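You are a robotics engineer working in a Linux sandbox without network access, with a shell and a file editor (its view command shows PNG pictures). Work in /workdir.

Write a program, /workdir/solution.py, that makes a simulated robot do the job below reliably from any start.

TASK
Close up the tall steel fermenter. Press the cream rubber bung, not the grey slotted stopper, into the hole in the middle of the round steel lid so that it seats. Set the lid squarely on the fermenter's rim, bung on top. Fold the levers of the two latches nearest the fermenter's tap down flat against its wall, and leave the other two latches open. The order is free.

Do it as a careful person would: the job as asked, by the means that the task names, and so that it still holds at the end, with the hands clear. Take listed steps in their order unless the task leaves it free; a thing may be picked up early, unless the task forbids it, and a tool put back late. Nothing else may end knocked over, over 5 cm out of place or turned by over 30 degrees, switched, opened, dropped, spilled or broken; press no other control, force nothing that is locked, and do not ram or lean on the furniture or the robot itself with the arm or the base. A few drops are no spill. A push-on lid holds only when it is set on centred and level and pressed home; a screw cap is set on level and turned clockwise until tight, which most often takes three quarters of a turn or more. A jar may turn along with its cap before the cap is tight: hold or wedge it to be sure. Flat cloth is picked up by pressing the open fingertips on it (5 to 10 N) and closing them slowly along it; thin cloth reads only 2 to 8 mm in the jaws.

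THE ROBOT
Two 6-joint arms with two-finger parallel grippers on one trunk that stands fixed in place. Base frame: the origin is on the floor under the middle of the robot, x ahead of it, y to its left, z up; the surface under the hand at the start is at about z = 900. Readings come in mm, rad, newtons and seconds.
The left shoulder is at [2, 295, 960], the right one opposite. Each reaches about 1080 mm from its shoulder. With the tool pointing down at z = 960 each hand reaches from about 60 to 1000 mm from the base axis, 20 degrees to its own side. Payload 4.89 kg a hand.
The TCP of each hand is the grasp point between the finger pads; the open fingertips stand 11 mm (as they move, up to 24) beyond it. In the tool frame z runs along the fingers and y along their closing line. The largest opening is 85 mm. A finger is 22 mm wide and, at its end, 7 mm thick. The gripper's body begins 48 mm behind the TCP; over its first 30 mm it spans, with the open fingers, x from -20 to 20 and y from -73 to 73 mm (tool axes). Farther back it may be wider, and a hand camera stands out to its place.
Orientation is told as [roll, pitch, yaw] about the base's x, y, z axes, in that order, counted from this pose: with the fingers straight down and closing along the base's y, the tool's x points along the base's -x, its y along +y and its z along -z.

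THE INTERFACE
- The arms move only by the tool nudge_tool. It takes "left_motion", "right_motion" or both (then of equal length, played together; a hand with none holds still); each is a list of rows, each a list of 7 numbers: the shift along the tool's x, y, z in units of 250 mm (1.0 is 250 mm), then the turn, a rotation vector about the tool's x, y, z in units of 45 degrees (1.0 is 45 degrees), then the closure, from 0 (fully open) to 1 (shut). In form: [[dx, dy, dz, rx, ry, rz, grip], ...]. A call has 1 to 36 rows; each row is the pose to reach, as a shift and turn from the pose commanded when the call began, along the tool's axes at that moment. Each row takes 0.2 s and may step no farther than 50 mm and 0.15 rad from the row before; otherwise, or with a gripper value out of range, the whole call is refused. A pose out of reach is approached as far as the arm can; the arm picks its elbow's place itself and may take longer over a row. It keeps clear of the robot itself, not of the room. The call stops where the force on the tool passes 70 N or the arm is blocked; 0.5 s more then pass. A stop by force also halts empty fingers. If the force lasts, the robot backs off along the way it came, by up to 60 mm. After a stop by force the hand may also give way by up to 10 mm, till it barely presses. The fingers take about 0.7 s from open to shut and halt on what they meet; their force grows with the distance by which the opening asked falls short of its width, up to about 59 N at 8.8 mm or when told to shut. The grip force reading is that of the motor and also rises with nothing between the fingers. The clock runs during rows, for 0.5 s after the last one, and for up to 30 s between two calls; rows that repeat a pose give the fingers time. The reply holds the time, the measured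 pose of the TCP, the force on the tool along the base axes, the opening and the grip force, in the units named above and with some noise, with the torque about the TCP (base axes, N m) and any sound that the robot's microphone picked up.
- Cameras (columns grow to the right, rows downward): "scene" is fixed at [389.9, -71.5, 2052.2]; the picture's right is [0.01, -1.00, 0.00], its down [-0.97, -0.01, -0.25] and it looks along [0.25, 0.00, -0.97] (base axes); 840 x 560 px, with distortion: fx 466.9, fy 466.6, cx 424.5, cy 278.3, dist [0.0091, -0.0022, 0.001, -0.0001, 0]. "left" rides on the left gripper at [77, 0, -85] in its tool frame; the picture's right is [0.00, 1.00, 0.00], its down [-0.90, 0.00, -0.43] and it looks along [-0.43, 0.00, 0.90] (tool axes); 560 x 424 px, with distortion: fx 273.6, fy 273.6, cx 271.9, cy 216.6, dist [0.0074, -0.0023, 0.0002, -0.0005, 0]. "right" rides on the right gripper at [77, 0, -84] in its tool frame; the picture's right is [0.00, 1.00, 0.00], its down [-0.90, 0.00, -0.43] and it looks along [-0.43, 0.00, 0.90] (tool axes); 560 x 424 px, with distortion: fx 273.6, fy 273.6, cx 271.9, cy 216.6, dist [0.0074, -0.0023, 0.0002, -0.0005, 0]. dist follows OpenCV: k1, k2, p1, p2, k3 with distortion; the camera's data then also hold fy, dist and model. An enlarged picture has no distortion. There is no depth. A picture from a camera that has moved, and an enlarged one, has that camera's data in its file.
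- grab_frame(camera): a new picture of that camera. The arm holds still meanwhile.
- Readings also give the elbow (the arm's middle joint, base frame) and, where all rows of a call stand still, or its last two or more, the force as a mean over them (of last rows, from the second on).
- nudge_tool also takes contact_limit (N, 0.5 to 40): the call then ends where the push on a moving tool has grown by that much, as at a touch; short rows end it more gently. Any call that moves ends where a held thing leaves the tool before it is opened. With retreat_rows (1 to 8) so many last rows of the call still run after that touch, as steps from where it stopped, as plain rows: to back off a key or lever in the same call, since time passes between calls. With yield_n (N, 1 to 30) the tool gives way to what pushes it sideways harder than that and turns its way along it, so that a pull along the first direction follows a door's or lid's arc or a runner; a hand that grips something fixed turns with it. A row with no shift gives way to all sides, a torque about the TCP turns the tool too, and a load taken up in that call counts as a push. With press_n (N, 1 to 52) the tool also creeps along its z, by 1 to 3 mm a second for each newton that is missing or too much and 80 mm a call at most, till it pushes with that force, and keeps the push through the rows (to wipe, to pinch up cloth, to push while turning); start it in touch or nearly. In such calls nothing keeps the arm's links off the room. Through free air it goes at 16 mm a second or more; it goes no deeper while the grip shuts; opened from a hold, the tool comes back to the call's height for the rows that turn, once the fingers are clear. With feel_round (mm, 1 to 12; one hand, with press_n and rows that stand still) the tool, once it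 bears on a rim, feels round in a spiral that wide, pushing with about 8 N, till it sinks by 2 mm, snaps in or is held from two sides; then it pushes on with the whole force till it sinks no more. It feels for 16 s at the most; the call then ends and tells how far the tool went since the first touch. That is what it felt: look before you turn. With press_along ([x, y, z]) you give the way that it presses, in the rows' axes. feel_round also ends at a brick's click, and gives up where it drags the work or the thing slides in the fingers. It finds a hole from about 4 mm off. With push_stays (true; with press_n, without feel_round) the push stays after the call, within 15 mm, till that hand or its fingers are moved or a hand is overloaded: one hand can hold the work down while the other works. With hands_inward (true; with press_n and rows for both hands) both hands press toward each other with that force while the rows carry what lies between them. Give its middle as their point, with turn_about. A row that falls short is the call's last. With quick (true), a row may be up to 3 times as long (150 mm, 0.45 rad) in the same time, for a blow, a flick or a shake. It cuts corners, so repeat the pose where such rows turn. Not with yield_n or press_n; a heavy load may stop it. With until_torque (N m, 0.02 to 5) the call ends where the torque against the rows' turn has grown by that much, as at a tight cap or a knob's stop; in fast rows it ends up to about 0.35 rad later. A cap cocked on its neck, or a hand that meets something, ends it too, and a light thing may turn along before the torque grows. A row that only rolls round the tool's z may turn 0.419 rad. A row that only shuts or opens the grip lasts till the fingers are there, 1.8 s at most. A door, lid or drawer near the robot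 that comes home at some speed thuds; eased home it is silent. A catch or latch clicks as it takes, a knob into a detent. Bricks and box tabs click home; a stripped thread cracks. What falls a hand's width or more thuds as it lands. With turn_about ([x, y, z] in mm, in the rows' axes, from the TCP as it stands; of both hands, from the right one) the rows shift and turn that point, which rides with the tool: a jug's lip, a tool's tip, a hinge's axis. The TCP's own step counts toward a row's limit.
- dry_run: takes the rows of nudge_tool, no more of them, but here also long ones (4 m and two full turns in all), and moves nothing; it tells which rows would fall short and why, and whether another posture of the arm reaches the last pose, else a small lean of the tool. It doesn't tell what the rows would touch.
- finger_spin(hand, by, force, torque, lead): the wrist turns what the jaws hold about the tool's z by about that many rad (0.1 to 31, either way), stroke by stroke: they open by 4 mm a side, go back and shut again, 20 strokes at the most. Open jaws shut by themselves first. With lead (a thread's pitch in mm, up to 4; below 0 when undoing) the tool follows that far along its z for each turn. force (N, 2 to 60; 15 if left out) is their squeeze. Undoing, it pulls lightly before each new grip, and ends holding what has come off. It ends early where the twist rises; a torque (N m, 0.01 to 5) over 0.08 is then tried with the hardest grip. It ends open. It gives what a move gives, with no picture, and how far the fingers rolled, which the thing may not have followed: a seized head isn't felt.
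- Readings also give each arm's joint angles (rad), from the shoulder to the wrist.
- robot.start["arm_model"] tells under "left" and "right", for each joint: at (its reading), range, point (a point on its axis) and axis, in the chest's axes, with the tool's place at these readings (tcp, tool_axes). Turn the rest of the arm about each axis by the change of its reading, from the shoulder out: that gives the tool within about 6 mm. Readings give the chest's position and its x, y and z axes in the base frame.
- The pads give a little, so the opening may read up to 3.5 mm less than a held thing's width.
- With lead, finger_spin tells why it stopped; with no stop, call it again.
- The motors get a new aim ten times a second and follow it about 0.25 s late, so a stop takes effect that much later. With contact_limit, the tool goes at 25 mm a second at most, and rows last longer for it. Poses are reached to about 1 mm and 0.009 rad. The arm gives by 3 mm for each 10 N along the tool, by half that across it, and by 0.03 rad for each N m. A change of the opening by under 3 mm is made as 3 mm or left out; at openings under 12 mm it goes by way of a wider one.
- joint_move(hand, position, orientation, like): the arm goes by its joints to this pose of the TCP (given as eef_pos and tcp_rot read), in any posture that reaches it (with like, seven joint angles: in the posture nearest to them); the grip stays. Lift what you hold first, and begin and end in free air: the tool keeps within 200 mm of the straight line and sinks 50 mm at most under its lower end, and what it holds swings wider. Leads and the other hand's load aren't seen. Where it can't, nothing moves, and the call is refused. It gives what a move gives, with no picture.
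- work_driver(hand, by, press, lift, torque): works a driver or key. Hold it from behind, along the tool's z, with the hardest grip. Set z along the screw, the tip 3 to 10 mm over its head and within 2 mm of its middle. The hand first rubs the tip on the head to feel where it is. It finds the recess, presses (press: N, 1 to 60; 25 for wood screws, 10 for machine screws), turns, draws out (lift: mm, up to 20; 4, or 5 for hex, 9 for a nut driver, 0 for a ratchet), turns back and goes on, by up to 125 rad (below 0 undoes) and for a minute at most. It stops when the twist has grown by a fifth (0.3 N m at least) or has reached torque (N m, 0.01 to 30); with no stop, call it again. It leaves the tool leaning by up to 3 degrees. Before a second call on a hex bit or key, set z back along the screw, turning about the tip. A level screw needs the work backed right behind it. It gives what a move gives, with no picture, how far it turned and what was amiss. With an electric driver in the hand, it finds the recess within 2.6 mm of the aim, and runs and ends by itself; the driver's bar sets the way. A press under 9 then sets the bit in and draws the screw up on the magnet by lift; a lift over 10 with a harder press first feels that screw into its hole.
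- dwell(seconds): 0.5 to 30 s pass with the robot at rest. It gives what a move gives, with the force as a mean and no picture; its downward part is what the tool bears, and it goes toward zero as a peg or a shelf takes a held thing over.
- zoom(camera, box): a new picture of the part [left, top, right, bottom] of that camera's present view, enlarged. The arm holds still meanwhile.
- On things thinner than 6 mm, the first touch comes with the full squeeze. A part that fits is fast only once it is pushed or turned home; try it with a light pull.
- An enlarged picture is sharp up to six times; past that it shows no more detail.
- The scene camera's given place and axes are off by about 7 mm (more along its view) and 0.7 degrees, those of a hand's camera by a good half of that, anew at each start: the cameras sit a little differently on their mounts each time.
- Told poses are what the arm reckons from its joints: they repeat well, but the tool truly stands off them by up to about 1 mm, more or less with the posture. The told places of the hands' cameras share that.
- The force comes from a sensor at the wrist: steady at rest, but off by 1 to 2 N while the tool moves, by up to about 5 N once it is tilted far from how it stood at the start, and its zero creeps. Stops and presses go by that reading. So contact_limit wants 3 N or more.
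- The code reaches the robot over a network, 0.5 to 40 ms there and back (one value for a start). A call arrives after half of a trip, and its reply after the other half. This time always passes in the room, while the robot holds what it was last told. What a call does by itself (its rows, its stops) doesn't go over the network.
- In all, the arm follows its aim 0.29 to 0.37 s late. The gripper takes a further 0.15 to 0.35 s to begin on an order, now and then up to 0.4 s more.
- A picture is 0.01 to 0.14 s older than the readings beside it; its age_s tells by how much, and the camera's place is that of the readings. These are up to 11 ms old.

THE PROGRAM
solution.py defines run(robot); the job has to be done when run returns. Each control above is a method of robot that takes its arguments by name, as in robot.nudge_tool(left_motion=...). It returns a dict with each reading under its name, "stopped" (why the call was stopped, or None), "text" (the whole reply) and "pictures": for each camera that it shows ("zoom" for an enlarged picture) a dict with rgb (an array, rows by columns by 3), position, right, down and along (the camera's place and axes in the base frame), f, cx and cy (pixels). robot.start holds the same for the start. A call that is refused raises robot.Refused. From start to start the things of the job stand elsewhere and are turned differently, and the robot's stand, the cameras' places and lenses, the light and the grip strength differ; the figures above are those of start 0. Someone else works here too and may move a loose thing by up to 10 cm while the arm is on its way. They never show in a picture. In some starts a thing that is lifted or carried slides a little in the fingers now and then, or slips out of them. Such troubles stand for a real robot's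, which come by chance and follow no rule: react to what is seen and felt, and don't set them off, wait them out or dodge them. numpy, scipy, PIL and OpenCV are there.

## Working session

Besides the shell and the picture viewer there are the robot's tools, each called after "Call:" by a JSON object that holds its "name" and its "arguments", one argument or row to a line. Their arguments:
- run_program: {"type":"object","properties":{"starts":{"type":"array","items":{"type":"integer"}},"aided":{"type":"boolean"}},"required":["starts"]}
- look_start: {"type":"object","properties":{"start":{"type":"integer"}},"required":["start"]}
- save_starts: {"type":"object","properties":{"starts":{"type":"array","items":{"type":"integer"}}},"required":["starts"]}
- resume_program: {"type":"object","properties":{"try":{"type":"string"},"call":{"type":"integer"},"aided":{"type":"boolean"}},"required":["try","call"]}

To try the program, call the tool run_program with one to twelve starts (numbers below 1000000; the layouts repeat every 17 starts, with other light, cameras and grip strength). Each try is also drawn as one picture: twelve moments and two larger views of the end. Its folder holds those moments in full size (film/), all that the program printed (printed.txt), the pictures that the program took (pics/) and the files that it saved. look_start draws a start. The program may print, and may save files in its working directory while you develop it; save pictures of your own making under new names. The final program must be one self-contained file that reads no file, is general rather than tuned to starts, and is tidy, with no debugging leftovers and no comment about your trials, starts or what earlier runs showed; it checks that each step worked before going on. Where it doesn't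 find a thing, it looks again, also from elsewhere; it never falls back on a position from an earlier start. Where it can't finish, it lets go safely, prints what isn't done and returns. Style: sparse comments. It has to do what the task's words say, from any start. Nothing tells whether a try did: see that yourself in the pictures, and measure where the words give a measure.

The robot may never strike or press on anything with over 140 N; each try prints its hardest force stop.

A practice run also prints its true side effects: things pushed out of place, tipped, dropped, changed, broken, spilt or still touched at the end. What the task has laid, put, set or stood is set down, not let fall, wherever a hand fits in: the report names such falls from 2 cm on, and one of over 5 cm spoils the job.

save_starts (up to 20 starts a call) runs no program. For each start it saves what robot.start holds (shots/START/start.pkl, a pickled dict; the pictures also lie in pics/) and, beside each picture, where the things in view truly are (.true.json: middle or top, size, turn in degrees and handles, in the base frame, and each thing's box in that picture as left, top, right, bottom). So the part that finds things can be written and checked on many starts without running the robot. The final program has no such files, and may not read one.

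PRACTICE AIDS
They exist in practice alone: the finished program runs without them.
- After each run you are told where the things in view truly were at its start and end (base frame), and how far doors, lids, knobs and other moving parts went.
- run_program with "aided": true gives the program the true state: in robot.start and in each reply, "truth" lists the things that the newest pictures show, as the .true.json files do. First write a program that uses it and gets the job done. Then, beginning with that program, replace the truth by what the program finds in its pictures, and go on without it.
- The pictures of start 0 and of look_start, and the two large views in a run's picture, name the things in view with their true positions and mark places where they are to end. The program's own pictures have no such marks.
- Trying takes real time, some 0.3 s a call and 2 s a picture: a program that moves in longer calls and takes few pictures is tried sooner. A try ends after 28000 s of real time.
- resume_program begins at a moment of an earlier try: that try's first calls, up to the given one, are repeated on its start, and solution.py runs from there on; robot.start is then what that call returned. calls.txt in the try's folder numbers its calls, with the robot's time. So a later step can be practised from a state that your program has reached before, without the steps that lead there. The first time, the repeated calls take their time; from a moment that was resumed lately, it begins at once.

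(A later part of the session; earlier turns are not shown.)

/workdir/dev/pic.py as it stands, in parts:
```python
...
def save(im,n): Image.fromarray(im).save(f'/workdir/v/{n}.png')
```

Call:
{"name": "run_program", "arguments": {
  "starts": [409,410,411,412,413,414,415,416],
  "aided": false
}}

```text
start 409: the program ran to its end; ended at 205 s after 168 calls; force stops 0; side effects: none; picture: runs/042_start409/film.png
truly, at the start (base frame, mm): fermenter lid middle [421.0, -137.0, 915.0], turned 3.0 degrees; fermenter rim top [817.0, -63.0, 1217.0], turned -90.0 degrees; front right lid latch middle [729.0, -191.0, 1188.0], turned to 100.0 degrees (shut 0.0, open 100.0); front left lid latch middle [689.0, 25.0, 1188.0], turned to 100.0 degrees (shut 0.0, open 100.0); front left latch bail middle [681.0, 31.0, 1227.0], turned to -118.0 degrees (shut 0.0, open -118.0); front right latch bail middle [723.0, -199.0, 1227.0], turned to -118.0 degrees (shut 0.0, open -118.0); drilled bung middle [450.0, 130.0, 912.0], turned -90.0 degrees
truly, at the end (base frame, mm): fermenter lid middle [818.0, -62.0, 1227.0], turned -30.0 degrees; fermenter rim top [817.0, -63.0, 1217.0], turned -90.0 degrees; front right lid latch middle [738.0, -177.0, 1164.0], turned to 0.0 degrees (shut 0.0, open 100.0); front left lid latch middle [703.0, 16.0, 1164.0], turned to 0.1 degrees (shut 0.0, open 100.0)
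truly, parts that move: front right lid latch turns from 0 (shut) to 100 (open) degrees: 100 at the start, 0 to 100 on the way, 0 at the end; front left lid latch turns from 0 (shut) to 100 (open) degrees: 100 at the start, 0.1 to 100 on the way, 0.1 at the end; front left latch bail turns from 0 (shut) to -118 (open) degrees: -118 at the start, -118 to -0.1 on the way, -0.1 at the end; front right latch bail turns from 0 (shut) to -118 (open) degrees: -118 at the start, -118 to -0 on the way, -0 at the end; fermenter valve lever turns from 0 (shut) to 90 (open) degrees: 0 at the start, 0 to 0 on the way, 0 at the end; back left lid latch turns from 0 (shut) to 100 (open) degrees: 100 at the start, 99.7 to 100 on the way, 99.7 at the end; pump carton lid turns from 0 (shut) to 160 (open) degrees: -0 at the start, -0 to -0 on the way, -0 at the end; back right latch bail turns from 0 (shut) to -118 (open) degrees: -118 at the start, -118 to -117.6 on the way, -117.6 at the end

start 410: the program ran to its end; ended at 200 s after 169 calls; force stops 0; side effects: none; picture: runs/042_start410/film.png
truly, at the start (base frame, mm): fermenter lid middle [507.0, -136.0, 915.0], turned -177.0 degrees; fermenter rim top [917.0, -63.0, 1217.0], turned -90.0 degrees; front right lid latch middle [829.0, -191.0, 1188.0], turned to 100.0 degrees (shut 0.0, open 100.0); front left lid latch middle [789.0, 25.0, 1188.0], turned to 100.0 degrees (shut 0.0, open 100.0); front left latch bail middle [781.0, 31.0, 1227.0], turned to -118.0 degrees (shut 0.0, open -118.0)
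truly, at the end (base frame, mm): fermenter lid middle [916.0, -63.0, 1227.0], turned 153.0 degrees; fermenter rim top [917.0, -63.0, 1217.0], turned -90.0 degrees; front right lid latch middle [838.0, -177.0, 1164.0], turned to 0.0 degrees (shut 0.0, open 100.0); front left lid latch middle [803.0, 15.0, 1164.0], turned to 0.1 degrees (shut 0.0, open 100.0)
truly, parts that move: front right lid latch turns from 0 (shut) to 100 (open) degrees: 100 at the start, 0 to 100 on the way, 0 at the end; front left lid latch turns from 0 (shut) to 100 (open) degrees: 100 at the start, 0.1 to 100 on the way, 0.1 at the end; front left latch bail turns from 0 (shut) to -118 (open) degrees: -118 at the start, -118 to -0.1 on the way, -0.1 at the end; fermenter valve lever turns from 0 (shut) to 90 (open) degrees: 0 at the start, 0 to 0 on the way, 0 at the end; front right latch bail turns from 0 (shut) to -118 (open) degrees: -118 at the start, -118 to -0 on the way, -0 at the end; pump carton lid turns from 0 (shut) to 160 (open) degrees: -0 at the start, -0 to -0 on the way, -0 at the end; controller down key slides from 0 (shut) to 1 (open) mm: -0 at the start, -0 to -0 on the way, -0 at the end; controller set key slides from 0 (shut) to 1 (open) mm: -0 at the start, -0 to -0 on the way, -0 at the end

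start 411: the program ran to its end; ended at 201 s after 171 calls; force stops 0; side effects: none; picture: runs/042_start411/film.png
truly, at the start (base frame, mm): fermenter lid middle [465.0, -148.0, 915.0], turned 87.0 degrees; fermenter rim top [867.0, -13.0, 1217.0], turned -90.0 degrees; front right lid latch middle [779.0, -141.0, 1188.0], turned to 100.0 degrees (shut 0.0, open 100.0); front left lid latch middle [739.0, 75.0, 1188.0], turned to 100.0 degrees (shut 0.0, open 100.0); front left latch bail middle [731.0, 81.0, 1227.0], turned to -118.0 degrees (shut 0.0, open -118.0); front right latch bail middle [773.0, -149.0, 1227.0], turned to -118.0 degrees (shut 0.0, open -118.0)
truly, at the end (base frame, mm): fermenter lid middle [867.0, -13.0, 1227.0], turned 59.0 degrees; fermenter rim top [867.0, -13.0, 1217.0], turned -90.0 degrees; front right lid latch middle [788.0, -126.0, 1164.0], turned to 0.0 degrees (shut 0.0, open 100.0); front left lid latch middle [754.0, 66.0, 1164.0], turned to 0.1 degrees (shut 0.0, open 100.0)
truly, parts that move: front right lid latch turns from 0 (shut) to 100 (open) degrees: 100 at the start, 0 to 100 on the way, 0 at the end; front left lid latch turns from 0 (shut) to 100 (open) degrees: 100 at the start, 0.1 to 100 on the way, 0.1 at the end; front left latch bail turns from 0 (shut) to -118 (open) degrees: -118 at the start, -118 to -0.1 on the way, -0.1 at the end; front right latch bail turns from 0 (shut) to -118 (open) degrees: -118 at the start, -118 to -0 on the way, -0 at the end; fermenter valve lever turns from 0 (shut) to 90 (open) degrees: 0 at the start, 0 to 0 on the way, 0 at the end; controller down key slides from 0 (shut) to 1 (open) mm: -0 at the start, -0 to -0 on the way,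 -0 at the end; controller set key slides from 0 (shut) to 1 (open) mm: -0 at the start, -0 to -0 on the way, -0 at the end; controller up key slides from 0 (shut) to 1 (open) mm: -0 at the start, -0 to -0 on the way, -0 at the end

start 412: the program ran to its end; ended at 185 s after 153 calls; force stops 0; side effects: none; picture: runs/042_start412/film.png
truly, at the start (base frame, mm): fermenter lid middle [439.0, 16.0, 915.0], turned -93.0 degrees; fermenter rim top [867.0, 37.0, 1217.0], turned -90.0 degrees; front right lid latch middle [779.0, -91.0, 1188.0], turned to 100.0 degrees (shut 0.0, open 100.0); front left lid latch middle [739.0, 125.0, 1188.0], turned to 100.0 degrees (shut 0.0, open 100.0); front right latch bail middle [773.0, -99.0, 1227.0], turned to -118.0 degrees (shut 0.0, open -118.0); front left latch bail middle [731.0, 131.0, 1227.0], turned to -118.0 degrees (shut 0.0, open -118.0)
truly, at the end (base frame, mm): fermenter lid middle [868.0, 38.0, 1227.0], turned -52.0 degrees; fermenter rim top [867.0, 37.0, 1217.0], turned -90.0 degrees; front right lid latch middle [788.0, -77.0, 1164.0], turned to 0.0 degrees (shut 0.0, open 100.0); front left lid latch middle [754.0, 115.0, 1164.0], turned to 0.1 degrees (shut 0.0, open 100.0)
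truly, parts that move: front right lid latch turns from 0 (shut) to 100 (open) degrees: 100 at the start, 0 to 100 on the way, 0 at the end; front left lid latch turns from 0 (shut) to 100 (open) degrees: 100 at the start, 0.1 to 100 on the way, 0.1 at the end; front right latch bail turns from 0 (shut) to -118 (open) degrees: -118 at the start, -118 to -0 on the way, -0 at the end; front left latch bail turns from 0 (shut) to -118 (open) degrees: -118 at the start, -118 to -0.1 on the way, -0.1 at the end; fermenter valve lever turns from 0 (shut) to 90 (open) degrees: 0 at the start, 0 to 0 on the way, 0 at the end; back left latch bail turns from 0 (shut) to -118 (open) degrees: -118 at the start, -118 to -117.6 on the way, -117.6 at the end; back right latch bail turns from 0 (shut) to -118 (open) degrees: -118 at the start, -118 to -117.6 on the way, -117.6 at the end; back left lid latch turns from 0 (shut) to 100 (open) degrees: 100 at the start, 99.7 to 100 on the way, 99.7 at the end

start 413: the program ran to its end; ended at 183 s after 153 calls; force stops 0; side effects: none; picture: runs/042_start413/film.png
truly, at the start (base frame, mm): fermenter lid middle [505.0, 37.0, 915.0], turned 87.0 degrees; fermenter rim top [917.0, 37.0, 1217.0], turned -90.0 degrees; front right lid latch middle [829.0, -91.0, 1188.0], turned to 100.0 degrees (shut 0.0, open 100.0); front left lid latch middle [789.0, 125.0, 1188.0], turned to 100.0 degrees (shut 0.0, open 100.0); front left latch bail middle [781.0, 131.0, 1227.0], turned to -118.0 degrees (shut 0.0, open -118.0)
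truly, at the end (base frame, mm): fermenter lid middle [917.0, 38.0, 1227.0], turned 123.0 degrees; fermenter rim top [917.0, 37.0, 1217.0], turned -90.0 degrees; front right lid latch middle [838.0, -77.0, 1164.0], turned to 0.0 degrees (shut 0.0, open 100.0); front left lid latch middle [803.0, 115.0, 1164.0], turned to 0.1 degrees (shut 0.0, open 100.0)
truly, parts that move: front right lid latch turns from 0 (shut) to 100 (open) degrees: 100 at the start, 0 to 100 on the way, 0 at the end; front left lid latch turns from 0 (shut) to 100 (open) degrees: 100 at the start, 0.1 to 100 on the way, 0.1 at the end; front left latch bail turns from 0 (shut) to -118 (open) degrees: -118 at the start, -118 to -0.1 on the way, -0.1 at the end; fermenter valve lever turns from 0 (shut) to 90 (open) degrees: 0 at the start, 0 to 0 on the way, -0 at the end; front right latch bail turns from 0 (shut) to -118 (open) degrees: -118 at the start, -118 to -0 on the way, -0 at the end; back left latch bail turns from 0 (shut) to -118 (open) degrees: -118 at the start, -118 to -117.7 on the way, -117.7 at the end; back right latch bail turns from 0 (shut) to -118 (open) degrees: -118 at the start, -118 to -117.7 on the way, -117.7 at the end; back left lid latch turns from 0 (shut) to 100 (open) degrees: 100 at the start, 99.7 to 100 on the way, 99.7 at the end

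start 414: the program ran to its end; ended at 199 s after 172 calls; force stops 0; side effects: none; picture: runs/042_start414/film.png
truly, at the start (base frame, mm): fermenter lid middle [419.0, -150.0, 915.0], turned -88.0 degrees; fermenter rim top [817.0, -63.0, 1217.0], turned -90.0 degrees; front right lid latch middle [729.0, -191.0, 1188.0], turned to 100.0 degrees (shut 0.0, open 100.0); front left lid latch middle [689.0, 25.0, 1188.0], turned to 100.0 degrees (shut 0.0, open 100.0); front left latch bail middle [681.0, 31.0, 1227.0], turned to -118.0 degrees (shut 0.0, open -118.0); front right latch bail middle [723.0, -199.0, 1227.0], turned to -118.0 degrees (shut 0.0, open -118.0)
truly, at the end (base frame, mm): fermenter lid middle [816.0, -61.0, 1227.0], turned -120.0 degrees; fermenter rim top [817.0, -63.0, 1217.0], turned -90.0 degrees; front right lid latch middle [738.0, -177.0, 1164.0], turned to 0.0 degrees (shut 0.0, open 100.0); front left lid latch middle [703.0, 15.0, 1164.0], turned to 0.1 degrees (shut 0.0, open 100.0)
truly, parts that move: front right lid latch turns from 0 (shut) to 100 (open) degrees: 100 at the start, 0 to 100 on the way, 0 at the end; front left lid latch turns from 0 (shut) to 100 (open) degrees: 100 at the start, 0.1 to 100 on the way, 0.1 at the end; front left latch bail turns from 0 (shut) to -118 (open) degrees: -118 at the start, -118 to -0.1 on the way, -0.1 at the end; front right latch bail turns from 0 (shut) to -118 (open) degrees: -118 at the start, -118 to -0 on the way, -0 at the end; fermenter valve lever turns from 0 (shut) to 90 (open) degrees: 0 at the start, 0 to 0 on the way, -0 at the end; back left lid latch turns from 0 (shut) to 100 (open) degrees: 100 at the start, 99.8 to 100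 on the way, 99.8 at the end; pump carton lid turns from 0 (shut) to 160 (open) degrees: -0 at the start, -0 to -0 on the way, -0 at the end; controller down key slides from 0 (shut) to 1 (open) mm: -0 at the start, -0 to -0 on the way, -0 at the end

start 415: the program ran to its end; ended at 201 s after 168 calls; force stops 0; side effects: none; picture: runs/042_start415/film.png
truly, at the start (base frame, mm): fermenter lid middle [448.0, -114.0, 915.0], turned -180.0 degrees; fermenter rim top [867.0, -63.0, 1217.0], turned -90.0 degrees; front right lid latch middle [779.0, -191.0, 1188.0], turned to 100.0 degrees (shut 0.0, open 100.0); front left lid latch middle [739.0, 25.0, 1188.0], turned to 100.0 degrees (shut 0.0, open 100.0); front left latch bail middle [731.0, 31.0, 1227.0], turned to -118.0 degrees (shut 0.0, open -118.0); front right latch bail middle [773.0, -199.0, 1227.0], turned to -118.0 degrees (shut 0.0, open -118.0)
truly, at the end (base frame, mm): fermenter lid middle [868.0, -63.0, 1227.0], turned 146.0 degrees; fermenter rim top [866.0, -65.0, 1217.0], turned -89.0 degrees; front right lid latch middle [789.0, -179.0, 1164.0], turned to 0.0 degrees (shut 0.0, open 100.0); front left lid latch middle [752.0, 13.0, 1164.0], turned to 0.1 degrees (shut 0.0, open 100.0)
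truly, parts that move: front right lid latch turns from 0 (shut) to 100 (open) degrees: 100 at the start, 0 to 100 on the way, 0 at the end; front left lid latch turns from 0 (shut) to 100 (open) degrees: 100 at the start, 0.1 to 100 on the way, 0.1 at the end; front left latch bail turns from 0 (shut) to -118 (open) degrees: -118 at the start, -118 to -0.1 on the way, -0.1 at the end; front right latch bail turns from 0 (shut) to -118 (open) degrees: -118 at the start, -118 to -0 on the way, -0 at the end; fermenter valve lever turns from 0 (shut) to 90 (open) degrees: 0 at the start, 0 to 0 on the way, 0 at the end; back right latch bail turns from 0 (shut) to -118 (open) degrees: -118 at the start, -118 to -116.8 on the way, -116.8 at the end; back left latch bail turns from 0 (shut) to -118 (open) degrees: -118 at the start, -118 to -116.5 on the way, -116.5 at the end; back right lid latch turns from 0 (shut) to 100 (open) degrees: 100 at the start, 99 to 100 on the way, 99 at the end

start 416: the program ran to its end; ended at 200 s after 171 calls; force stops 0; side effects: none; picture: runs/042_start416/film.png
truly, at the start (base frame, mm): fermenter lid middle [457.0, -169.0, 915.0], turned -86.0 degrees; fermenter rim top [867.0, -63.0, 1217.0], turned -90.0 degrees; front right lid latch middle [779.0, -191.0, 1188.0], turned to 100.0 degrees (shut 0.0, open 100.0); front left lid latch middle [739.0, 25.0, 1188.0], turned to 100.0 degrees (shut 0.0, open 100.0); front left latch bail middle [731.0, 31.0, 1227.0], turned to -118.0 degrees (shut 0.0, open -118.0); front right latch bail middle [773.0, -199.0, 1227.0], turned to -118.0 degrees (shut 0.0, open -118.0)
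truly, at the end (base frame, mm): fermenter lid middle [869.0, -62.0, 1227.0], turned -114.0 degrees; fermenter rim top [867.0, -63.0, 1217.0], turned -90.0 degrees; front right lid latch middle [788.0, -177.0, 1164.0], turned to 0.0 degrees (shut 0.0, open 100.0); front left lid latch middle [753.0, 15.0, 1164.0], turned to 0.1 degrees (shut 0.0, open 100.0)
truly, parts that move: front right lid latch turns from 0 (shut) to 100 (open) degrees: 100 at the start, 0 to 100 on the way, 0 at the end; front left lid latch turns from 0 (shut) to 100 (open) degrees: 100 at the start, 0.1 to 100 on the way, 0.1 at the end; front left latch bail turns from 0 (shut) to -118 (open) degrees: -118 at the start, -118 to -0.1 on the way, -0.1 at the end; front right latch bail turns from 0 (shut) to -118 (open) degrees: -118 at the start, -118 to -0 on the way, -0 at the end; fermenter valve lever turns from 0 (shut) to 90 (open) degrees: 0 at the start, 0 to 0 on the way, 0 at the end; pump carton lid turns from 0 (shut) to 160 (open) degrees: -0 at the start, -0 to -0 on the way, -0 at the end; controller down key slides from 0 (shut) to 1 (open) mm: -0 at the start, -0 to -0 on the way, -0 at the end; controller set key slides from 0 (shut) to 1 (open) mm: -0 at the start, -0 to -0 on the way, -0 at the end
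```

```bash
cd /workdir/runs; wc -c 04[12]_start*/printed.txt | tail -20 | tr '\n' ' '; python3 - <<'E'
import glob
from PIL import Image, ImageDraw
ds=sorted(glob.glob('04[12]_start*'))
im=Image.new('RGB',(6*320,3*320))
for i,d in enumerate(ds):
    p=Image.open(sorted(glob.glob(d+'/pics/*_zoom.png'))[-1]).convert('RGB')
    w,h=p.size
    import json,numpy as np
    q=p.crop((w//2-280,0,w//2+280,560)).resize((320,320),Image.LANCZOS)
    ImageDraw.Draw(q).text((4,4),d[4:],fill=(255,255,0))
    im.paste(q,(i%6*320,i//6*320))
im.save('/workdir/v/ends.png')
E
```

```text
0 041_start400/printed.txt 0 041_start401/printed.txt 0 041_start402/printed.txt 0 041_start403/printed.txt 0 041_start404/printed.txt 0 041_start405/printed.txt 0 041_start406/printed.txt 0 041_start407/printed.txt 0 041_start408/printed.txt 0 042_start409/printed.txt 0 042_start410/printed.txt 0 042_start411/printed.txt 0 042_start412/printed.txt 0 042_start413/printed.txt 0 042_start414/printed.txt 0 042_start415/printed.txt 0 042_start416/printed.txt 0 total 
```

View /workdir/v/ends.png

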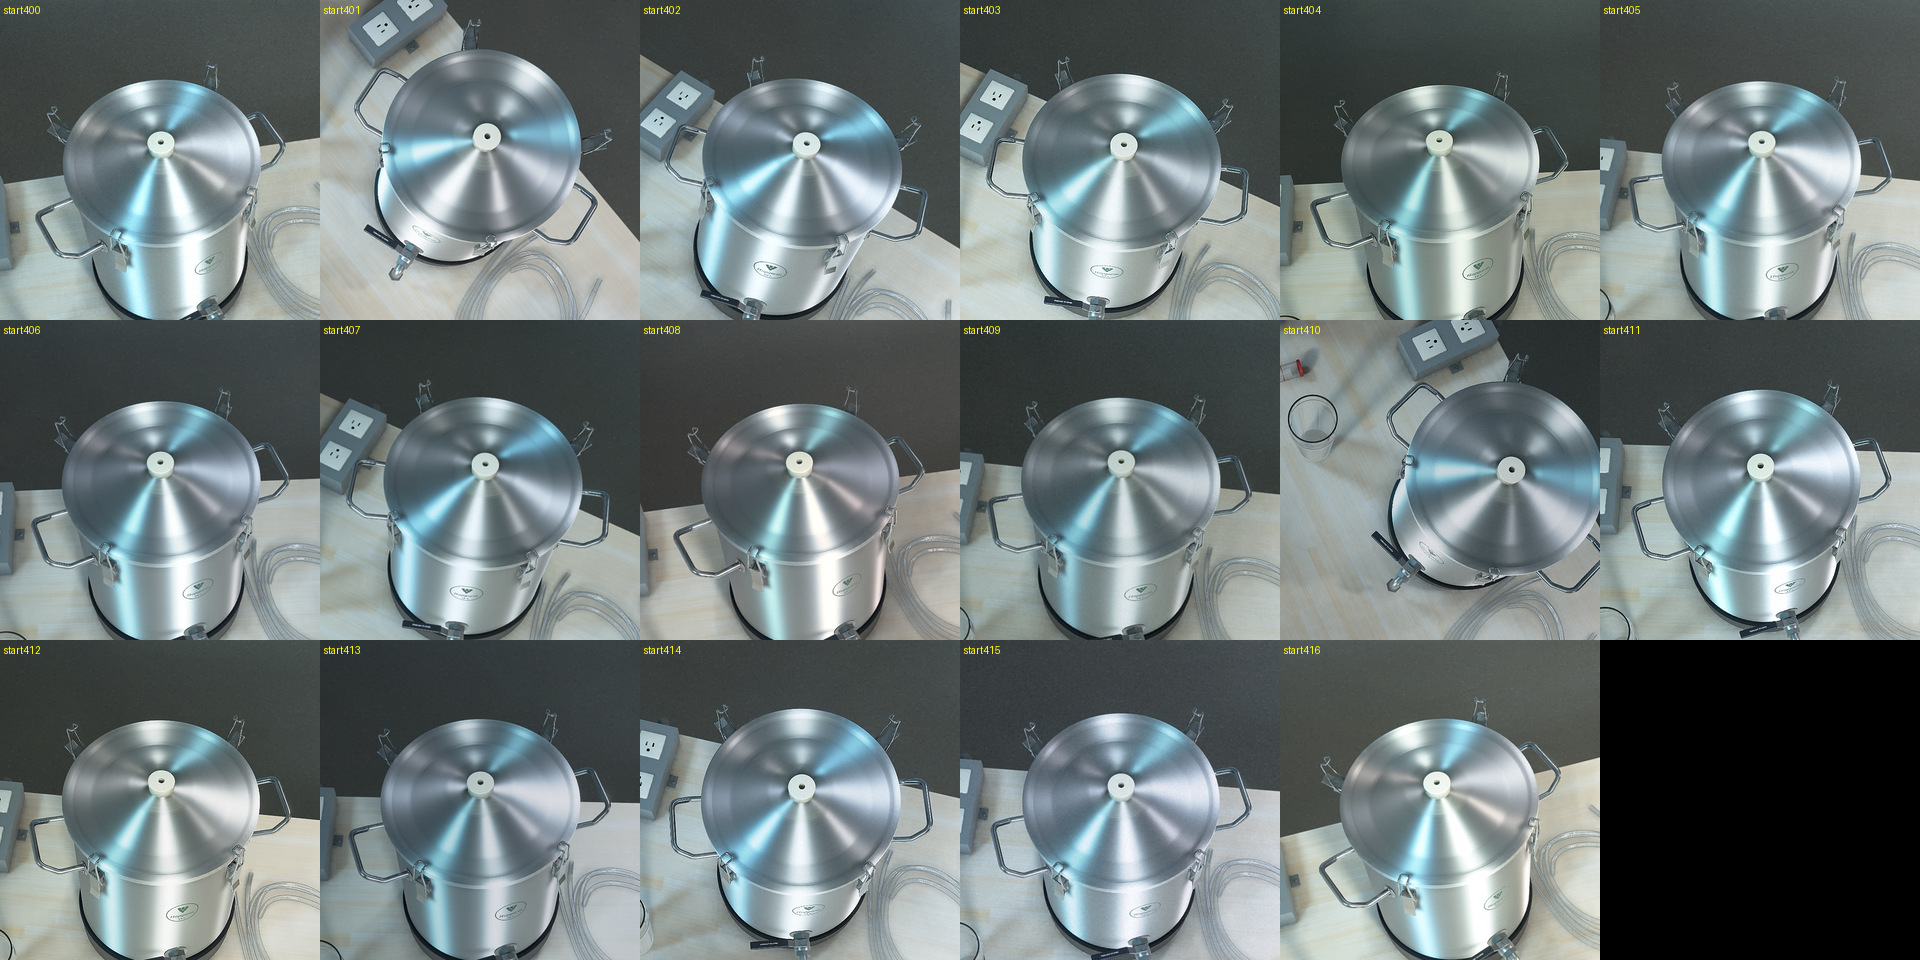

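Call:
{"name": "run_program", "arguments": {
  "starts": [5171,23840,61007,99512,130466,272093,348851,451320,580779,663104,794238,918655],
  "aided": false
}}

```text
start 5171: the program ran to its end; ended at 205 s after 172 calls; force stops 0; side effects: none; picture: runs/043_start5171/film.png
truly, at the start (base frame, mm): fermenter lid middle [465.0, -148.0, 915.0], turned 87.0 degrees; fermenter rim top [867.0, -13.0, 1217.0], turned -90.0 degrees; front right lid latch middle [779.0, -141.0, 1188.0], turned to 100.0 degrees (shut 0.0, open 100.0); front left lid latch middle [739.0, 75.0, 1188.0], turned to 100.0 degrees (shut 0.0, open 100.0); front left latch bail middle [731.0, 81.0, 1227.0], turned to -118.0 degrees (shut 0.0, open -118.0); front right latch bail middle [773.0, -149.0, 1227.0], turned to -118.0 degrees (shut 0.0, open -118.0)
truly, at the end (base frame, mm): fermenter lid middle [867.0, -12.0, 1227.0], turned 59.0 degrees; fermenter rim top [865.0, -11.0, 1217.0], turned -90.0 degrees; front right lid latch middle [786.0, -124.0, 1164.0], turned to 0.0 degrees (shut 0.0, open 100.0); front left lid latch middle [752.0, 68.0, 1164.0], turned to 0.1 degrees (shut 0.0, open 100.0)
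truly, parts that move: front right lid latch turns from 0 (shut) to 100 (open) degrees: 100 at the start, 0 to 100 on the way, 0 at the end; front left lid latch turns from 0 (shut) to 100 (open) degrees: 100 at the start, 0.1 to 100 on the way, 0.1 at the end; front left latch bail turns from 0 (shut) to -118 (open) degrees: -118 at the start, -118 to -0.1 on the way, -0.1 at the end; front right latch bail turns from 0 (shut) to -118 (open) degrees: -118 at the start, -118 to -0 on the way, -0 at the end; fermenter valve lever turns from 0 (shut) to 90 (open) degrees: 0 at the start, 0 to 0 on the way, 0 at the end; controller down key slides from 0 (shut) to 1 (open) mm: -0 at the start, -0 to -0 on the way, -0 at the end; controller set key slides from 0 (shut) to 1 (open) mm: -0 at the start, -0 to -0 on the way, -0 at the end; controller up key slides from 0 (shut) to 1 (open) mm: -0 at the start, -0 to -0 on the way, -0 at the end

start 23840: the program ran to its end; ended at 198 s after 171 calls; force stops 0; side effects: none; picture: runs/043_start23840/film.png
truly, at the start (base frame, mm): fermenter lid middle [419.0, -150.0, 915.0], turned -88.0 degrees; fermenter rim top [817.0, -63.0, 1217.0], turned -90.0 degrees; front right lid latch middle [729.0, -191.0, 1188.0], turned to 100.0 degrees (shut 0.0, open 100.0); front left lid latch middle [689.0, 25.0, 1188.0], turned to 100.0 degrees (shut 0.0, open 100.0); front left latch bail middle [681.0, 31.0, 1227.0], turned to -118.0 degrees (shut 0.0, open -118.0); front right latch bail middle [723.0, -199.0, 1227.0], turned to -118.0 degrees (shut 0.0, open -118.0); drilled bung middle [450.0, 130.0, 912.0], turned -90.0 degrees
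truly, at the end (base frame, mm): fermenter lid middle [817.0, -62.0, 1227.0], turned -120.0 degrees; fermenter rim top [817.0, -63.0, 1217.0], turned -90.0 degrees; front right lid latch middle [738.0, -177.0, 1164.0], turned to 0.0 degrees (shut 0.0, open 100.0); front left lid latch middle [703.0, 15.0, 1164.0], turned to 0.1 degrees (shut 0.0, open 100.0)
truly, parts that move: front right lid latch turns from 0 (shut) to 100 (open) degrees: 100 at the start, 0 to 100 on the way, 0 at the end; front left lid latch turns from 0 (shut) to 100 (open) degrees: 100 at the start, 0.1 to 100 on the way, 0.1 at the end; front left latch bail turns from 0 (shut) to -118 (open) degrees: -118 at the start, -118 to -0.1 on the way, -0.1 at the end; front right latch bail turns from 0 (shut) to -118 (open) degrees: -118 at the start, -118 to -0 on the way, -0 at the end; fermenter valve lever turns from 0 (shut) to 90 (open) degrees: 0 at the start, 0 to 0 on the way, 0 at the end; back left lid latch turns from 0 (shut) to 100 (open) degrees: 100 at the start, 99.8 to 100 on the way, 99.8 at the end; pump carton lid turns from 0 (shut) to 160 (open) degrees: -0 at the start, -0 to -0 on the way, -0 at the end; controller down key slides from 0 (shut) to 1 (open) mm: -0 at the start, -0 to -0 on the way, -0 at the end

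start 61007: the program ran to its end; ended at 198 s after 168 calls; force stops 0; side effects: none; picture: runs/043_start61007/film.png
truly, at the start (base frame, mm): fermenter lid middle [459.0, -104.0, 915.0], turned -6.0 degrees; fermenter rim top [867.0, -63.0, 1217.0], turned -90.0 degrees; front right lid latch middle [779.0, -191.0, 1188.0], turned to 100.0 degrees (shut 0.0, open 100.0); front left lid latch middle [739.0, 25.0, 1188.0], turned to 100.0 degrees (shut 0.0, open 100.0); front left latch bail middle [731.0, 31.0, 1227.0], turned to -118.0 degrees (shut 0.0, open -118.0); front right latch bail middle [773.0, -199.0, 1227.0], turned to -118.0 degrees (shut 0.0, open -118.0); drilled bung middle [500.0, 130.0, 912.0], turned -90.0 degrees
truly, at the end (base frame, mm): fermenter lid middle [868.0, -63.0, 1227.0], turned -40.0 degrees; fermenter rim top [867.0, -63.0, 1217.0], turned -90.0 degrees; front right lid latch middle [788.0, -177.0, 1164.0], turned to 0.0 degrees (shut 0.0, open 100.0); front left lid latch middle [753.0, 15.0, 1164.0], turned to 0.1 degrees (shut 0.0, open 100.0)
truly, parts that move: front right lid latch turns from 0 (shut) to 100 (open) degrees: 100 at the start, 0 to 100 on the way, 0 at the end; front left lid latch turns from 0 (shut) to 100 (open) degrees: 100 at the start, 0.1 to 100 on the way, 0.1 at the end; front left latch bail turns from 0 (shut) to -118 (open) degrees: -118 at the start, -118 to -0.1 on the way, -0.1 at the end; front right latch bail turns from 0 (shut) to -118 (open) degrees: -118 at the start, -118 to -0 on the way, -0 at the end; fermenter valve lever turns from 0 (shut) to 90 (open) degrees: 0 at the start, 0 to 0 on the way, -0 at the end; back left latch bail turns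 from 0 (shut) to -118 (open) degrees: -118 at the start, -118 to -117.7 on the way, -117.7 at the end; back right latch bail turns from 0 (shut) to -118 (open) degrees: -118 at the start, -118 to -117.7 on the way, -117.7 at the end; back left lid latch turns from 0 (shut) to 100 (open) degrees: 100 at the start, 99.7 to 100 on the way, 99.7 at the end

start 99512: the program ran to its end; ended at 202 s after 168 calls; force stops 0; side effects: none; picture: runs/043_start99512/film.png
truly, at the start (base frame, mm): fermenter lid middle [459.0, -104.0, 915.0], turned -6.0 degrees; fermenter rim top [867.0, -63.0, 1217.0], turned -90.0 degrees; front right lid latch middle [779.0, -191.0, 1188.0], turned to 100.0 degrees (shut 0.0, open 100.0); front left lid latch middle [739.0, 25.0, 1188.0], turned to 100.0 degrees (shut 0.0, open 100.0); front left latch bail middle [731.0, 31.0, 1227.0], turned to -118.0 degrees (shut 0.0, open -118.0)
truly, at the end (base frame, mm): fermenter lid middle [868.0, -62.0, 1227.0], turned -41.0 degrees; fermenter rim top [867.0, -63.0, 1217.0], turned -90.0 degrees; front right lid latch middle [788.0, -177.0, 1164.0], turned to 0.0 degrees (shut 0.0, open 100.0); front left lid latch middle [753.0, 15.0, 1164.0], turned to 0.1 degrees (shut 0.0, open 100.0)
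truly, parts that move: front right lid latch turns from 0 (shut) to 100 (open) degrees: 100 at the start, 0 to 100 on the way, 0 at the end; front left lid latch turns from 0 (shut) to 100 (open) degrees: 100 at the start, 0.1 to 100 on the way, 0.1 at the end; front left latch bail turns from 0 (shut) to -118 (open) degrees: -118 at the start, -118 to -0.1 on the way, -0.1 at the end; fermenter valve lever turns from 0 (shut) to 90 (open) degrees: 0 at the start, 0 to 0 on the way, 0 at the end; front right latch bail turns from 0 (shut) to -118 (open) degrees: -118 at the start, -118 to -0 on the way, -0 at the end; back left lid latch turns from 0 (shut) to 100 (open) degrees: 100 at the start, 99.7 to 100 on the way, 99.7 at the end; back right latch bail turns from 0 (shut) to -118 (open) degrees: -118 at the start, -118 to -117.7 on the way, -117.7 at the end; back left latch bail turns from 0 (shut) to -118 (open) degrees: -118 at the start, -118 to -117.7 on the way, -117.7 at the end

start 130466: the program ran to its end; ended at 201 s after 168 calls; force stops 0; side effects: none; picture: runs/043_start130466/film.png
truly, at the start (base frame, mm): fermenter lid middle [457.0, -169.0, 915.0], turned -86.0 degrees; fermenter rim top [867.0, -63.0, 1217.0], turned -90.0 degrees; front right lid latch middle [779.0, -191.0, 1188.0], turned to 100.0 degrees (shut 0.0, open 100.0); front left lid latch middle [739.0, 25.0, 1188.0], turned to 100.0 degrees (shut 0.0, open 100.0); front left latch bail middle [731.0, 31.0, 1227.0], turned to -118.0 degrees (shut 0.0, open -118.0); front right latch bail middle [773.0, -199.0, 1227.0], turned to -118.0 degrees (shut 0.0, open -118.0); drilled bung middle [500.0, 130.0, 912.0], turned -90.0 degrees
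truly, at the end (base frame, mm): fermenter lid middle [868.0, -64.0, 1227.0], turned -115.0 degrees; fermenter rim top [867.0, -63.0, 1217.0], turned -90.0 degrees; front right lid latch middle [788.0, -177.0, 1164.0], turned to 0.0 degrees (shut 0.0, open 100.0); front left lid latch middle [753.0, 15.0, 1164.0], turned to 0.1 degrees (shut 0.0, open 100.0)
truly, parts that move: front right lid latch turns from 0 (shut) to 100 (open) degrees: 100 at the start, 0 to 100 on the way, 0 at the end; front left lid latch turns from 0 (shut) to 100 (open) degrees: 100 at the start, 0.1 to 100 on the way, 0.1 at the end; front left latch bail turns from 0 (shut) to -118 (open) degrees: -118 at the start, -118 to -0.1 on the way, -0.1 at the end; front right latch bail turns from 0 (shut) to -118 (open) degrees: -118 at the start, -118 to -0 on the way, -0 at the end; fermenter valve lever turns from 0 (shut) to 90 (open) degrees: 0 at the start, 0 to 0 on the way, 0 at the end; controller down key slides from 0 (shut) to 1 (open) mm: -0 at the start, -0 to -0 on the way, -0 at the end; pump carton lid turns from 0 (shut) to 160 (open) degrees: -0 at the start, -0 to -0 on the way, -0 at the end; controller set key slides from 0 (shut) to 1 (open) mm: -0 at the start, -0 to -0 on the way, -0 at the end

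start 272093: the program ran to its end; ended at 267 s after 214 calls; force stops 0; side effects: none; picture: runs/043_start272093/film.png
truly, at the start (base frame, mm): fermenter lid middle [457.0, -169.0, 915.0], turned -86.0 degrees; fermenter rim top [867.0, -63.0, 1217.0], turned -90.0 degrees; front right lid latch middle [779.0, -191.0, 1188.0], turned to 100.0 degrees (shut 0.0, open 100.0); front left lid latch middle [739.0, 25.0, 1188.0], turned to 100.0 degrees (shut 0.0, open 100.0); front left latch bail middle [731.0, 31.0, 1227.0], turned to -118.0 degrees (shut 0.0, open -118.0); front right latch bail middle [773.0, -199.0, 1227.0], turned to -118.0 degrees (shut 0.0, open -118.0); drilled bung middle [500.0, 130.0, 912.0], turned -90.0 degrees
truly, at the end (base frame, mm): fermenter lid middle [868.0, -62.0, 1227.0], turned -115.0 degrees; fermenter rim top [867.0, -63.0, 1217.0], turned -90.0 degrees; front right lid latch middle [788.0, -177.0, 1164.0], turned to 0.0 degrees (shut 0.0, open 100.0); front left lid latch middle [753.0, 15.0, 1164.0], turned to 0.1 degrees (shut 0.0, open 100.0)
truly, parts that move: front right lid latch turns from 0 (shut) to 100 (open) degrees: 100 at the start, 0 to 100 on the way, 0 at the end; front left lid latch turns from 0 (shut) to 100 (open) degrees: 100 at the start, 0.1 to 100 on the way, 0.1 at the end; front left latch bail turns from 0 (shut) to -118 (open) degrees: -118 at the start, -118 to -0.1 on the way, -0.1 at the end; front right latch bail turns from 0 (shut) to -118 (open) degrees: -118 at the start, -118 to -0 on the way, -0 at the end; fermenter valve lever turns from 0 (shut) to 90 (open) degrees: 0 at the start, 0 to 0 on the way, 0 at the end; pump carton lid turns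 from 0 (shut) to 160 (open) degrees: -0 at the start, -0 to -0 on the way, -0 at the end; controller down key slides from 0 (shut) to 1 (open) mm: -0 at the start, -0 to -0 on the way, -0 at the end; controller set key slides from 0 (shut) to 1 (open) mm: -0 at the start, -0 to -0 on the way, -0 at the end

start 348851: the program ran to its end; ended at 199 s after 171 calls; force stops 0; side effects: none; picture: runs/043_start348851/film.png
truly, at the start (base frame, mm): fermenter lid middle [459.0, -104.0, 915.0], turned -6.0 degrees; fermenter rim top [867.0, -63.0, 1217.0], turned -90.0 degrees; front right lid latch middle [779.0, -191.0, 1188.0], turned to 100.0 degrees (shut 0.0, open 100.0); front left lid latch middle [739.0, 25.0, 1188.0], turned to 100.0 degrees (shut 0.0, open 100.0); front left latch bail middle [731.0, 31.0, 1227.0], turned to -118.0 degrees (shut 0.0, open -118.0)
truly, at the end (base frame, mm): fermenter lid middle [868.0, -62.0, 1227.0], turned -40.0 degrees; fermenter rim top [867.0, -63.0, 1217.0], turned -90.0 degrees; front right lid latch middle [788.0, -177.0, 1164.0], turned to 0.0 degrees (shut 0.0, open 100.0); front left lid latch middle [753.0, 15.0, 1164.0], turned to 0.1 degrees (shut 0.0, open 100.0)
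truly, parts that move: front right lid latch turns from 0 (shut) to 100 (open) degrees: 100 at the start, 0 to 100 on the way, 0 at the end; front left lid latch turns from 0 (shut) to 100 (open) degrees: 100 at the start, 0.1 to 100 on the way, 0.1 at the end; front left latch bail turns from 0 (shut) to -118 (open) degrees: -118 at the start, -118 to -0.1 on the way, -0.1 at the end; fermenter valve lever turns from 0 (shut) to 90 (open) degrees: 0 at the start, 0 to 0 on the way, 0 at the end; front right latch bail turns from 0 (shut) to -118 (open) degrees: -118 at the start, -118 to -0 on the way, -0 at the end; back left lid latch turns from 0 (shut) to 100 (open) degrees: 100 at the start, 99.8 to 100 on the way, 99.8 at the end; back right latch bail turns from 0 (shut) to -118 (open) degrees: -118 at the start, -118 to -117.7 on the way, -117.7 at the end; back left latch bail turns from 0 (shut) to -118 (open) degrees: -118 at the start, -118 to -117.7 on the way, -117.7 at the end

start 451320: the program ran to its end; ended at 184 s after 160 calls; force stops 0; side effects: none; picture: runs/043_start451320/film.png
truly, at the start (base frame, mm): fermenter lid middle [439.0, 16.0, 915.0], turned -93.0 degrees; fermenter rim top [867.0, 37.0, 1217.0], turned -90.0 degrees; front right lid latch middle [779.0, -91.0, 1188.0], turned to 100.0 degrees (shut 0.0, open 100.0); front left lid latch middle [739.0, 125.0, 1188.0], turned to 100.0 degrees (shut 0.0, open 100.0); front left latch bail middle [731.0, 131.0, 1227.0], turned to -118.0 degrees (shut 0.0, open -118.0); front right latch bail middle [773.0, -99.0, 1227.0], turned to -118.0 degrees (shut 0.0, open -118.0)
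truly, at the end (base frame, mm): fermenter lid middle [867.0, 37.0, 1227.0], turned -50.0 degrees; fermenter rim top [867.0, 37.0, 1217.0], turned -90.0 degrees; front right lid latch middle [788.0, -77.0, 1164.0], turned to 0.0 degrees (shut 0.0, open 100.0); front left lid latch middle [753.0, 115.0, 1164.0], turned to 0.1 degrees (shut 0.0, open 100.0)
truly, parts that move: front right lid latch turns from 0 (shut) to 100 (open) degrees: 100 at the start, 0 to 100 on the way, 0 at the end; front left lid latch turns from 0 (shut) to 100 (open) degrees: 100 at the start, 0.1 to 100 on the way, 0.1 at the end; front left latch bail turns from 0 (shut) to -118 (open) degrees: -118 at the start, -118 to -0.1 on the way, -0.1 at the end; front right latch bail turns from 0 (shut) to -118 (open) degrees: -118 at the start, -118 to -0 on the way, -0 at the end; fermenter valve lever turns from 0 (shut) to 90 (open) degrees: 0 at the start, 0 to 0 on the way, 0 at the end; back left latch bail turns from 0 (shut) to -118 (open) degrees: -118 at the start, -118 to -117.7 on the way, -117.7 at the end; back right latch bail turns from 0 (shut) to -118 (open) degrees: -118 at the start, -118 to -117.7 on the way, -117.7 at the end; back left lid latch turns from 0 (shut) to 100 (open) degrees: 100 at the start, 99.8 to 100 on the way, 99.8 at the end

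start 580779: the program ran to its end; ended at 287 s after 226 calls; force stops 0; side effects: none; picture: runs/043_start580779/film.png
truly, at the start (base frame, mm): fermenter lid middle [457.0, -169.0, 915.0], turned -86.0 degrees; fermenter rim top [867.0, -63.0, 1217.0], turned -90.0 degrees; front right lid latch middle [779.0, -191.0, 1188.0], turned to 100.0 degrees (shut 0.0, open 100.0); front left lid latch middle [739.0, 25.0, 1188.0], turned to 100.0 degrees (shut 0.0, open 100.0); front left latch bail middle [731.0, 31.0, 1227.0], turned to -118.0 degrees (shut 0.0, open -118.0); front right latch bail middle [773.0, -199.0, 1227.0], turned to -118.0 degrees (shut 0.0, open -118.0)
truly, at the end (base frame, mm): fermenter lid middle [868.0, -62.0, 1227.0], turned -115.0 degrees; fermenter rim top [867.0, -63.0, 1217.0], turned -90.0 degrees; front right lid latch middle [788.0, -177.0, 1164.0], turned to 0.0 degrees (shut 0.0, open 100.0); front left lid latch middle [753.0, 15.0, 1164.0], turned to 0.1 degrees (shut 0.0, open 100.0)
truly, parts that move: front right lid latch turns from 0 (shut) to 100 (open) degrees: 100 at the start, 0 to 100 on the way, 0 at the end; front left lid latch turns from 0 (shut) to 100 (open) degrees: 100 at the start, 0.1 to 100 on the way, 0.1 at the end; front left latch bail turns from 0 (shut) to -118 (open) degrees: -118 at the start, -118 to -0.1 on the way, -0.1 at the end; front right latch bail turns from 0 (shut) to -118 (open) degrees: -118 at the start, -118 to -0 on the way, -0 at the end; fermenter valve lever turns from 0 (shut) to 90 (open) degrees: 0 at the start, 0 to 0 on the way, 0 at the end; back left lid latch turns from 0 (shut) to 100 (open) degrees: 100 at the start, 99.7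 to 100 on the way, 99.7 at the end; pump carton lid turns from 0 (shut) to 160 (open) degrees: -0 at the start, -0 to -0 on the way, -0 at the end; controller down key slides from 0 (shut) to 1 (open) mm: -0 at the start, -0 to -0 on the way, -0 at the end

start 663104: the program ran to its end; ended at 199 s after 172 calls; force stops 0; side effects: none; picture: runs/043_start663104/film.png
truly, at the start (base frame, mm): fermenter lid middle [507.0, -136.0, 915.0], turned -177.0 degrees; fermenter rim top [917.0, -63.0, 1217.0], turned -90.0 degrees; front right lid latch middle [829.0, -191.0, 1188.0], turned to 100.0 degrees (shut 0.0, open 100.0); front left lid latch middle [789.0, 25.0, 1188.0], turned to 100.0 degrees (shut 0.0, open 100.0); front left latch bail middle [781.0, 31.0, 1227.0], turned to -118.0 degrees (shut 0.0, open -118.0)
truly, at the end (base frame, mm): fermenter lid middle [917.0, -63.0, 1227.0], turned 153.0 degrees; fermenter rim top [917.0, -63.0, 1217.0], turned -90.0 degrees; front right lid latch middle [838.0, -177.0, 1164.0], turned to 0.0 degrees (shut 0.0, open 100.0); front left lid latch middle [803.0, 15.0, 1164.0], turned to 0.1 degrees (shut 0.0, open 100.0)
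truly, parts that move: front right lid latch turns from 0 (shut) to 100 (open) degrees: 100 at the start, 0 to 100 on the way, 0 at the end; front left lid latch turns from 0 (shut) to 100 (open) degrees: 100 at the start, 0.1 to 100 on the way, 0.1 at the end; front left latch bail turns from 0 (shut) to -118 (open) degrees: -118 at the start, -118 to -0.1 on the way, -0.1 at the end; front right latch bail turns from 0 (shut) to -118 (open) degrees: -118 at the start, -118 to -0 on the way, -0 at the end; fermenter valve lever turns from 0 (shut) to 90 (open) degrees: 0 at the start, 0 to 0 on the way, 0 at the end; controller down key slides from 0 (shut) to 1 (open) mm: -0 at the start, -0 to -0 on the way, -0 at the end; controller set key slides from 0 (shut) to 1 (open) mm: -0 at the start, -0 to -0 on the way, -0 at the end; back right latch bail turns from 0 (shut) to -118 (open) degrees: -118 at the start, -118 to -117.8 on the way, -117.8 at the end

start 794238: the program ran to its end; ended at 187 s after 154 calls; force stops 0; side effects: none; picture: runs/043_start794238/film.png
truly, at the start (base frame, mm): fermenter lid middle [502.0, -80.0, 915.0], turned 82.0 degrees; fermenter rim top [917.0, 37.0, 1217.0], turned -90.0 degrees; front right lid latch middle [829.0, -91.0, 1188.0], turned to 100.0 degrees (shut 0.0, open 100.0); front left lid latch middle [789.0, 125.0, 1188.0], turned to 100.0 degrees (shut 0.0, open 100.0)
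truly, at the end (base frame, mm): fermenter lid middle [916.0, 37.0, 1227.0], turned 127.0 degrees; fermenter rim top [917.0, 37.0, 1217.0], turned -90.0 degrees; front right lid latch middle [838.0, -77.0, 1164.0], turned to 0.0 degrees (shut 0.0, open 100.0); front left lid latch middle [803.0, 115.0, 1164.0], turned to 0.1 degrees (shut 0.0, open 100.0)
truly, parts that move: front right lid latch turns from 0 (shut) to 100 (open) degrees: 100 at the start, 0 to 100 on the way, 0 at the end; front left lid latch turns from 0 (shut) to 100 (open) degrees: 100 at the start, 0.1 to 100 on the way, 0.1 at the end; front right latch bail turns from 0 (shut) to -118 (open) degrees: -118 at the start, -118 to -0 on the way, -0 at the end; fermenter valve lever turns from 0 (shut) to 90 (open) degrees: 0 at the start, 0 to 0 on the way, 0 at the end; front left latch bail turns from 0 (shut) to -118 (open) degrees: -118 at the start, -118 to -0.1 on the way, -0.1 at the end; controller down key slides from 0 (shut) to 1 (open) mm: -0 at the start, -0 to -0 on the way, -0 at the end; controller set key slides from 0 (shut) to 1 (open) mm: -0 at the start, -0 to -0 on the way, -0 at the end; controller up key slides from 0 (shut) to 1 (open) mm: -0 at the start, -0 to -0 on the way, -0 at the end

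start 918655: the program ran to its end; ended at 202 s after 172 calls; force stops 0; side effects: none; picture: runs/043_start918655/film.png
truly, at the start (base frame, mm): fermenter lid middle [456.0, -90.0, 915.0], turned 95.0 degrees; fermenter rim top [867.0, -13.0, 1217.0], turned -90.0 degrees; front right lid latch middle [779.0, -141.0, 1188.0], turned to 100.0 degrees (shut 0.0, open 100.0); front left lid latch middle [739.0, 75.0, 1188.0], turned to 100.0 degrees (shut 0.0, open 100.0); front left latch bail middle [731.0, 81.0, 1227.0], turned to -118.0 degrees (shut 0.0, open -118.0); front right latch bail middle [773.0, -149.0, 1227.0], turned to -118.0 degrees (shut 0.0, open -118.0)
truly, at the end (base frame, mm): fermenter lid middle [867.0, -13.0, 1227.0], turned 62.0 degrees; fermenter rim top [867.0, -13.0, 1217.0], turned -90.0 degrees; front right lid latch middle [788.0, -127.0, 1164.0], turned to 0.0 degrees (shut 0.0, open 100.0); front left lid latch middle [753.0, 65.0, 1164.0], turned to 0.1 degrees (shut 0.0, open 100.0)
truly, parts that move: front right lid latch turns from 0 (shut) to 100 (open) degrees: 100 at the start, 0 to 100 on the way, 0 at the end; front left lid latch turns from 0 (shut) to 100 (open) degrees: 100 at the start, 0.1 to 100 on the way, 0.1 at the end; front left latch bail turns from 0 (shut) to -118 (open) degrees: -118 at the start, -118 to -0.1 on the way, -0.1 at the end; front right latch bail turns from 0 (shut) to -118 (open) degrees: -118 at the start, -118 to -0 on the way, -0 at the end; fermenter valve lever turns from 0 (shut) to 90 (open) degrees: 0 at the start, 0 to 0 on the way, -0 at the end; pump carton lid turns from 0 (shut) to 160 (open) degrees: -0 at the start, -0 to -0 on the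 way, -0 at the end; back right latch bail turns from 0 (shut) to -118 (open) degrees: -118 at the start, -118 to -117.7 on the way, -117.7 at the end; back left latch bail turns from 0 (shut) to -118 (open) degrees: -118 at the start, -118 to -117.7 on the way, -117.7 at the end
```

```bash
cd /workdir/runs; cat 043_start*/printed.txt | wc -c; python3 - <<'E'
import glob
from PIL import Image, ImageDraw
ds=sorted(glob.glob('043_start*'))
im=Image.new('RGB',(6*260,2*260))
for i,d in enumerate(ds):
    p=Image.open(sorted(glob.glob(d+'/pics/*_zoom.png'))[-1]).convert('RGB'); w,h=p.size
    q=p.crop((w//2-280,0,w//2+280,560)).resize((260,260),Image.LANCZOS)
    ImageDraw.Draw(q).text((4,4),d[4:],fill=(255,255,0)); im.paste(q,(i%6*260,i//6*260))
im.save('/workdir/v/ends2.png')
tiles=[]
for d in ('043_start272093','043_start580779'):
    T=[l.split()[1] for l in open(d+'/calls.txt') if 'zoom' in l]
    z=sorted(glob.glob(d+'/pics/*_zoom.png'))
    tiles+=[(d[9:],t,p) for t,p in list(zip(T,z))[7:31]]
im=Image.new('RGB',(8*200,6*150))
for i,(d,t,p) in enumerate(tiles):
    q=Image.open(p).convert('RGB').resize((200,150)); ImageDraw.Draw(q).text((2,2),f'{d} {t}s',fill=(255,0,0)); im.paste(q,(i%8*200,i//8*150))
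im.save('/workdir/v/slow.png')
E
```

```text
0
```

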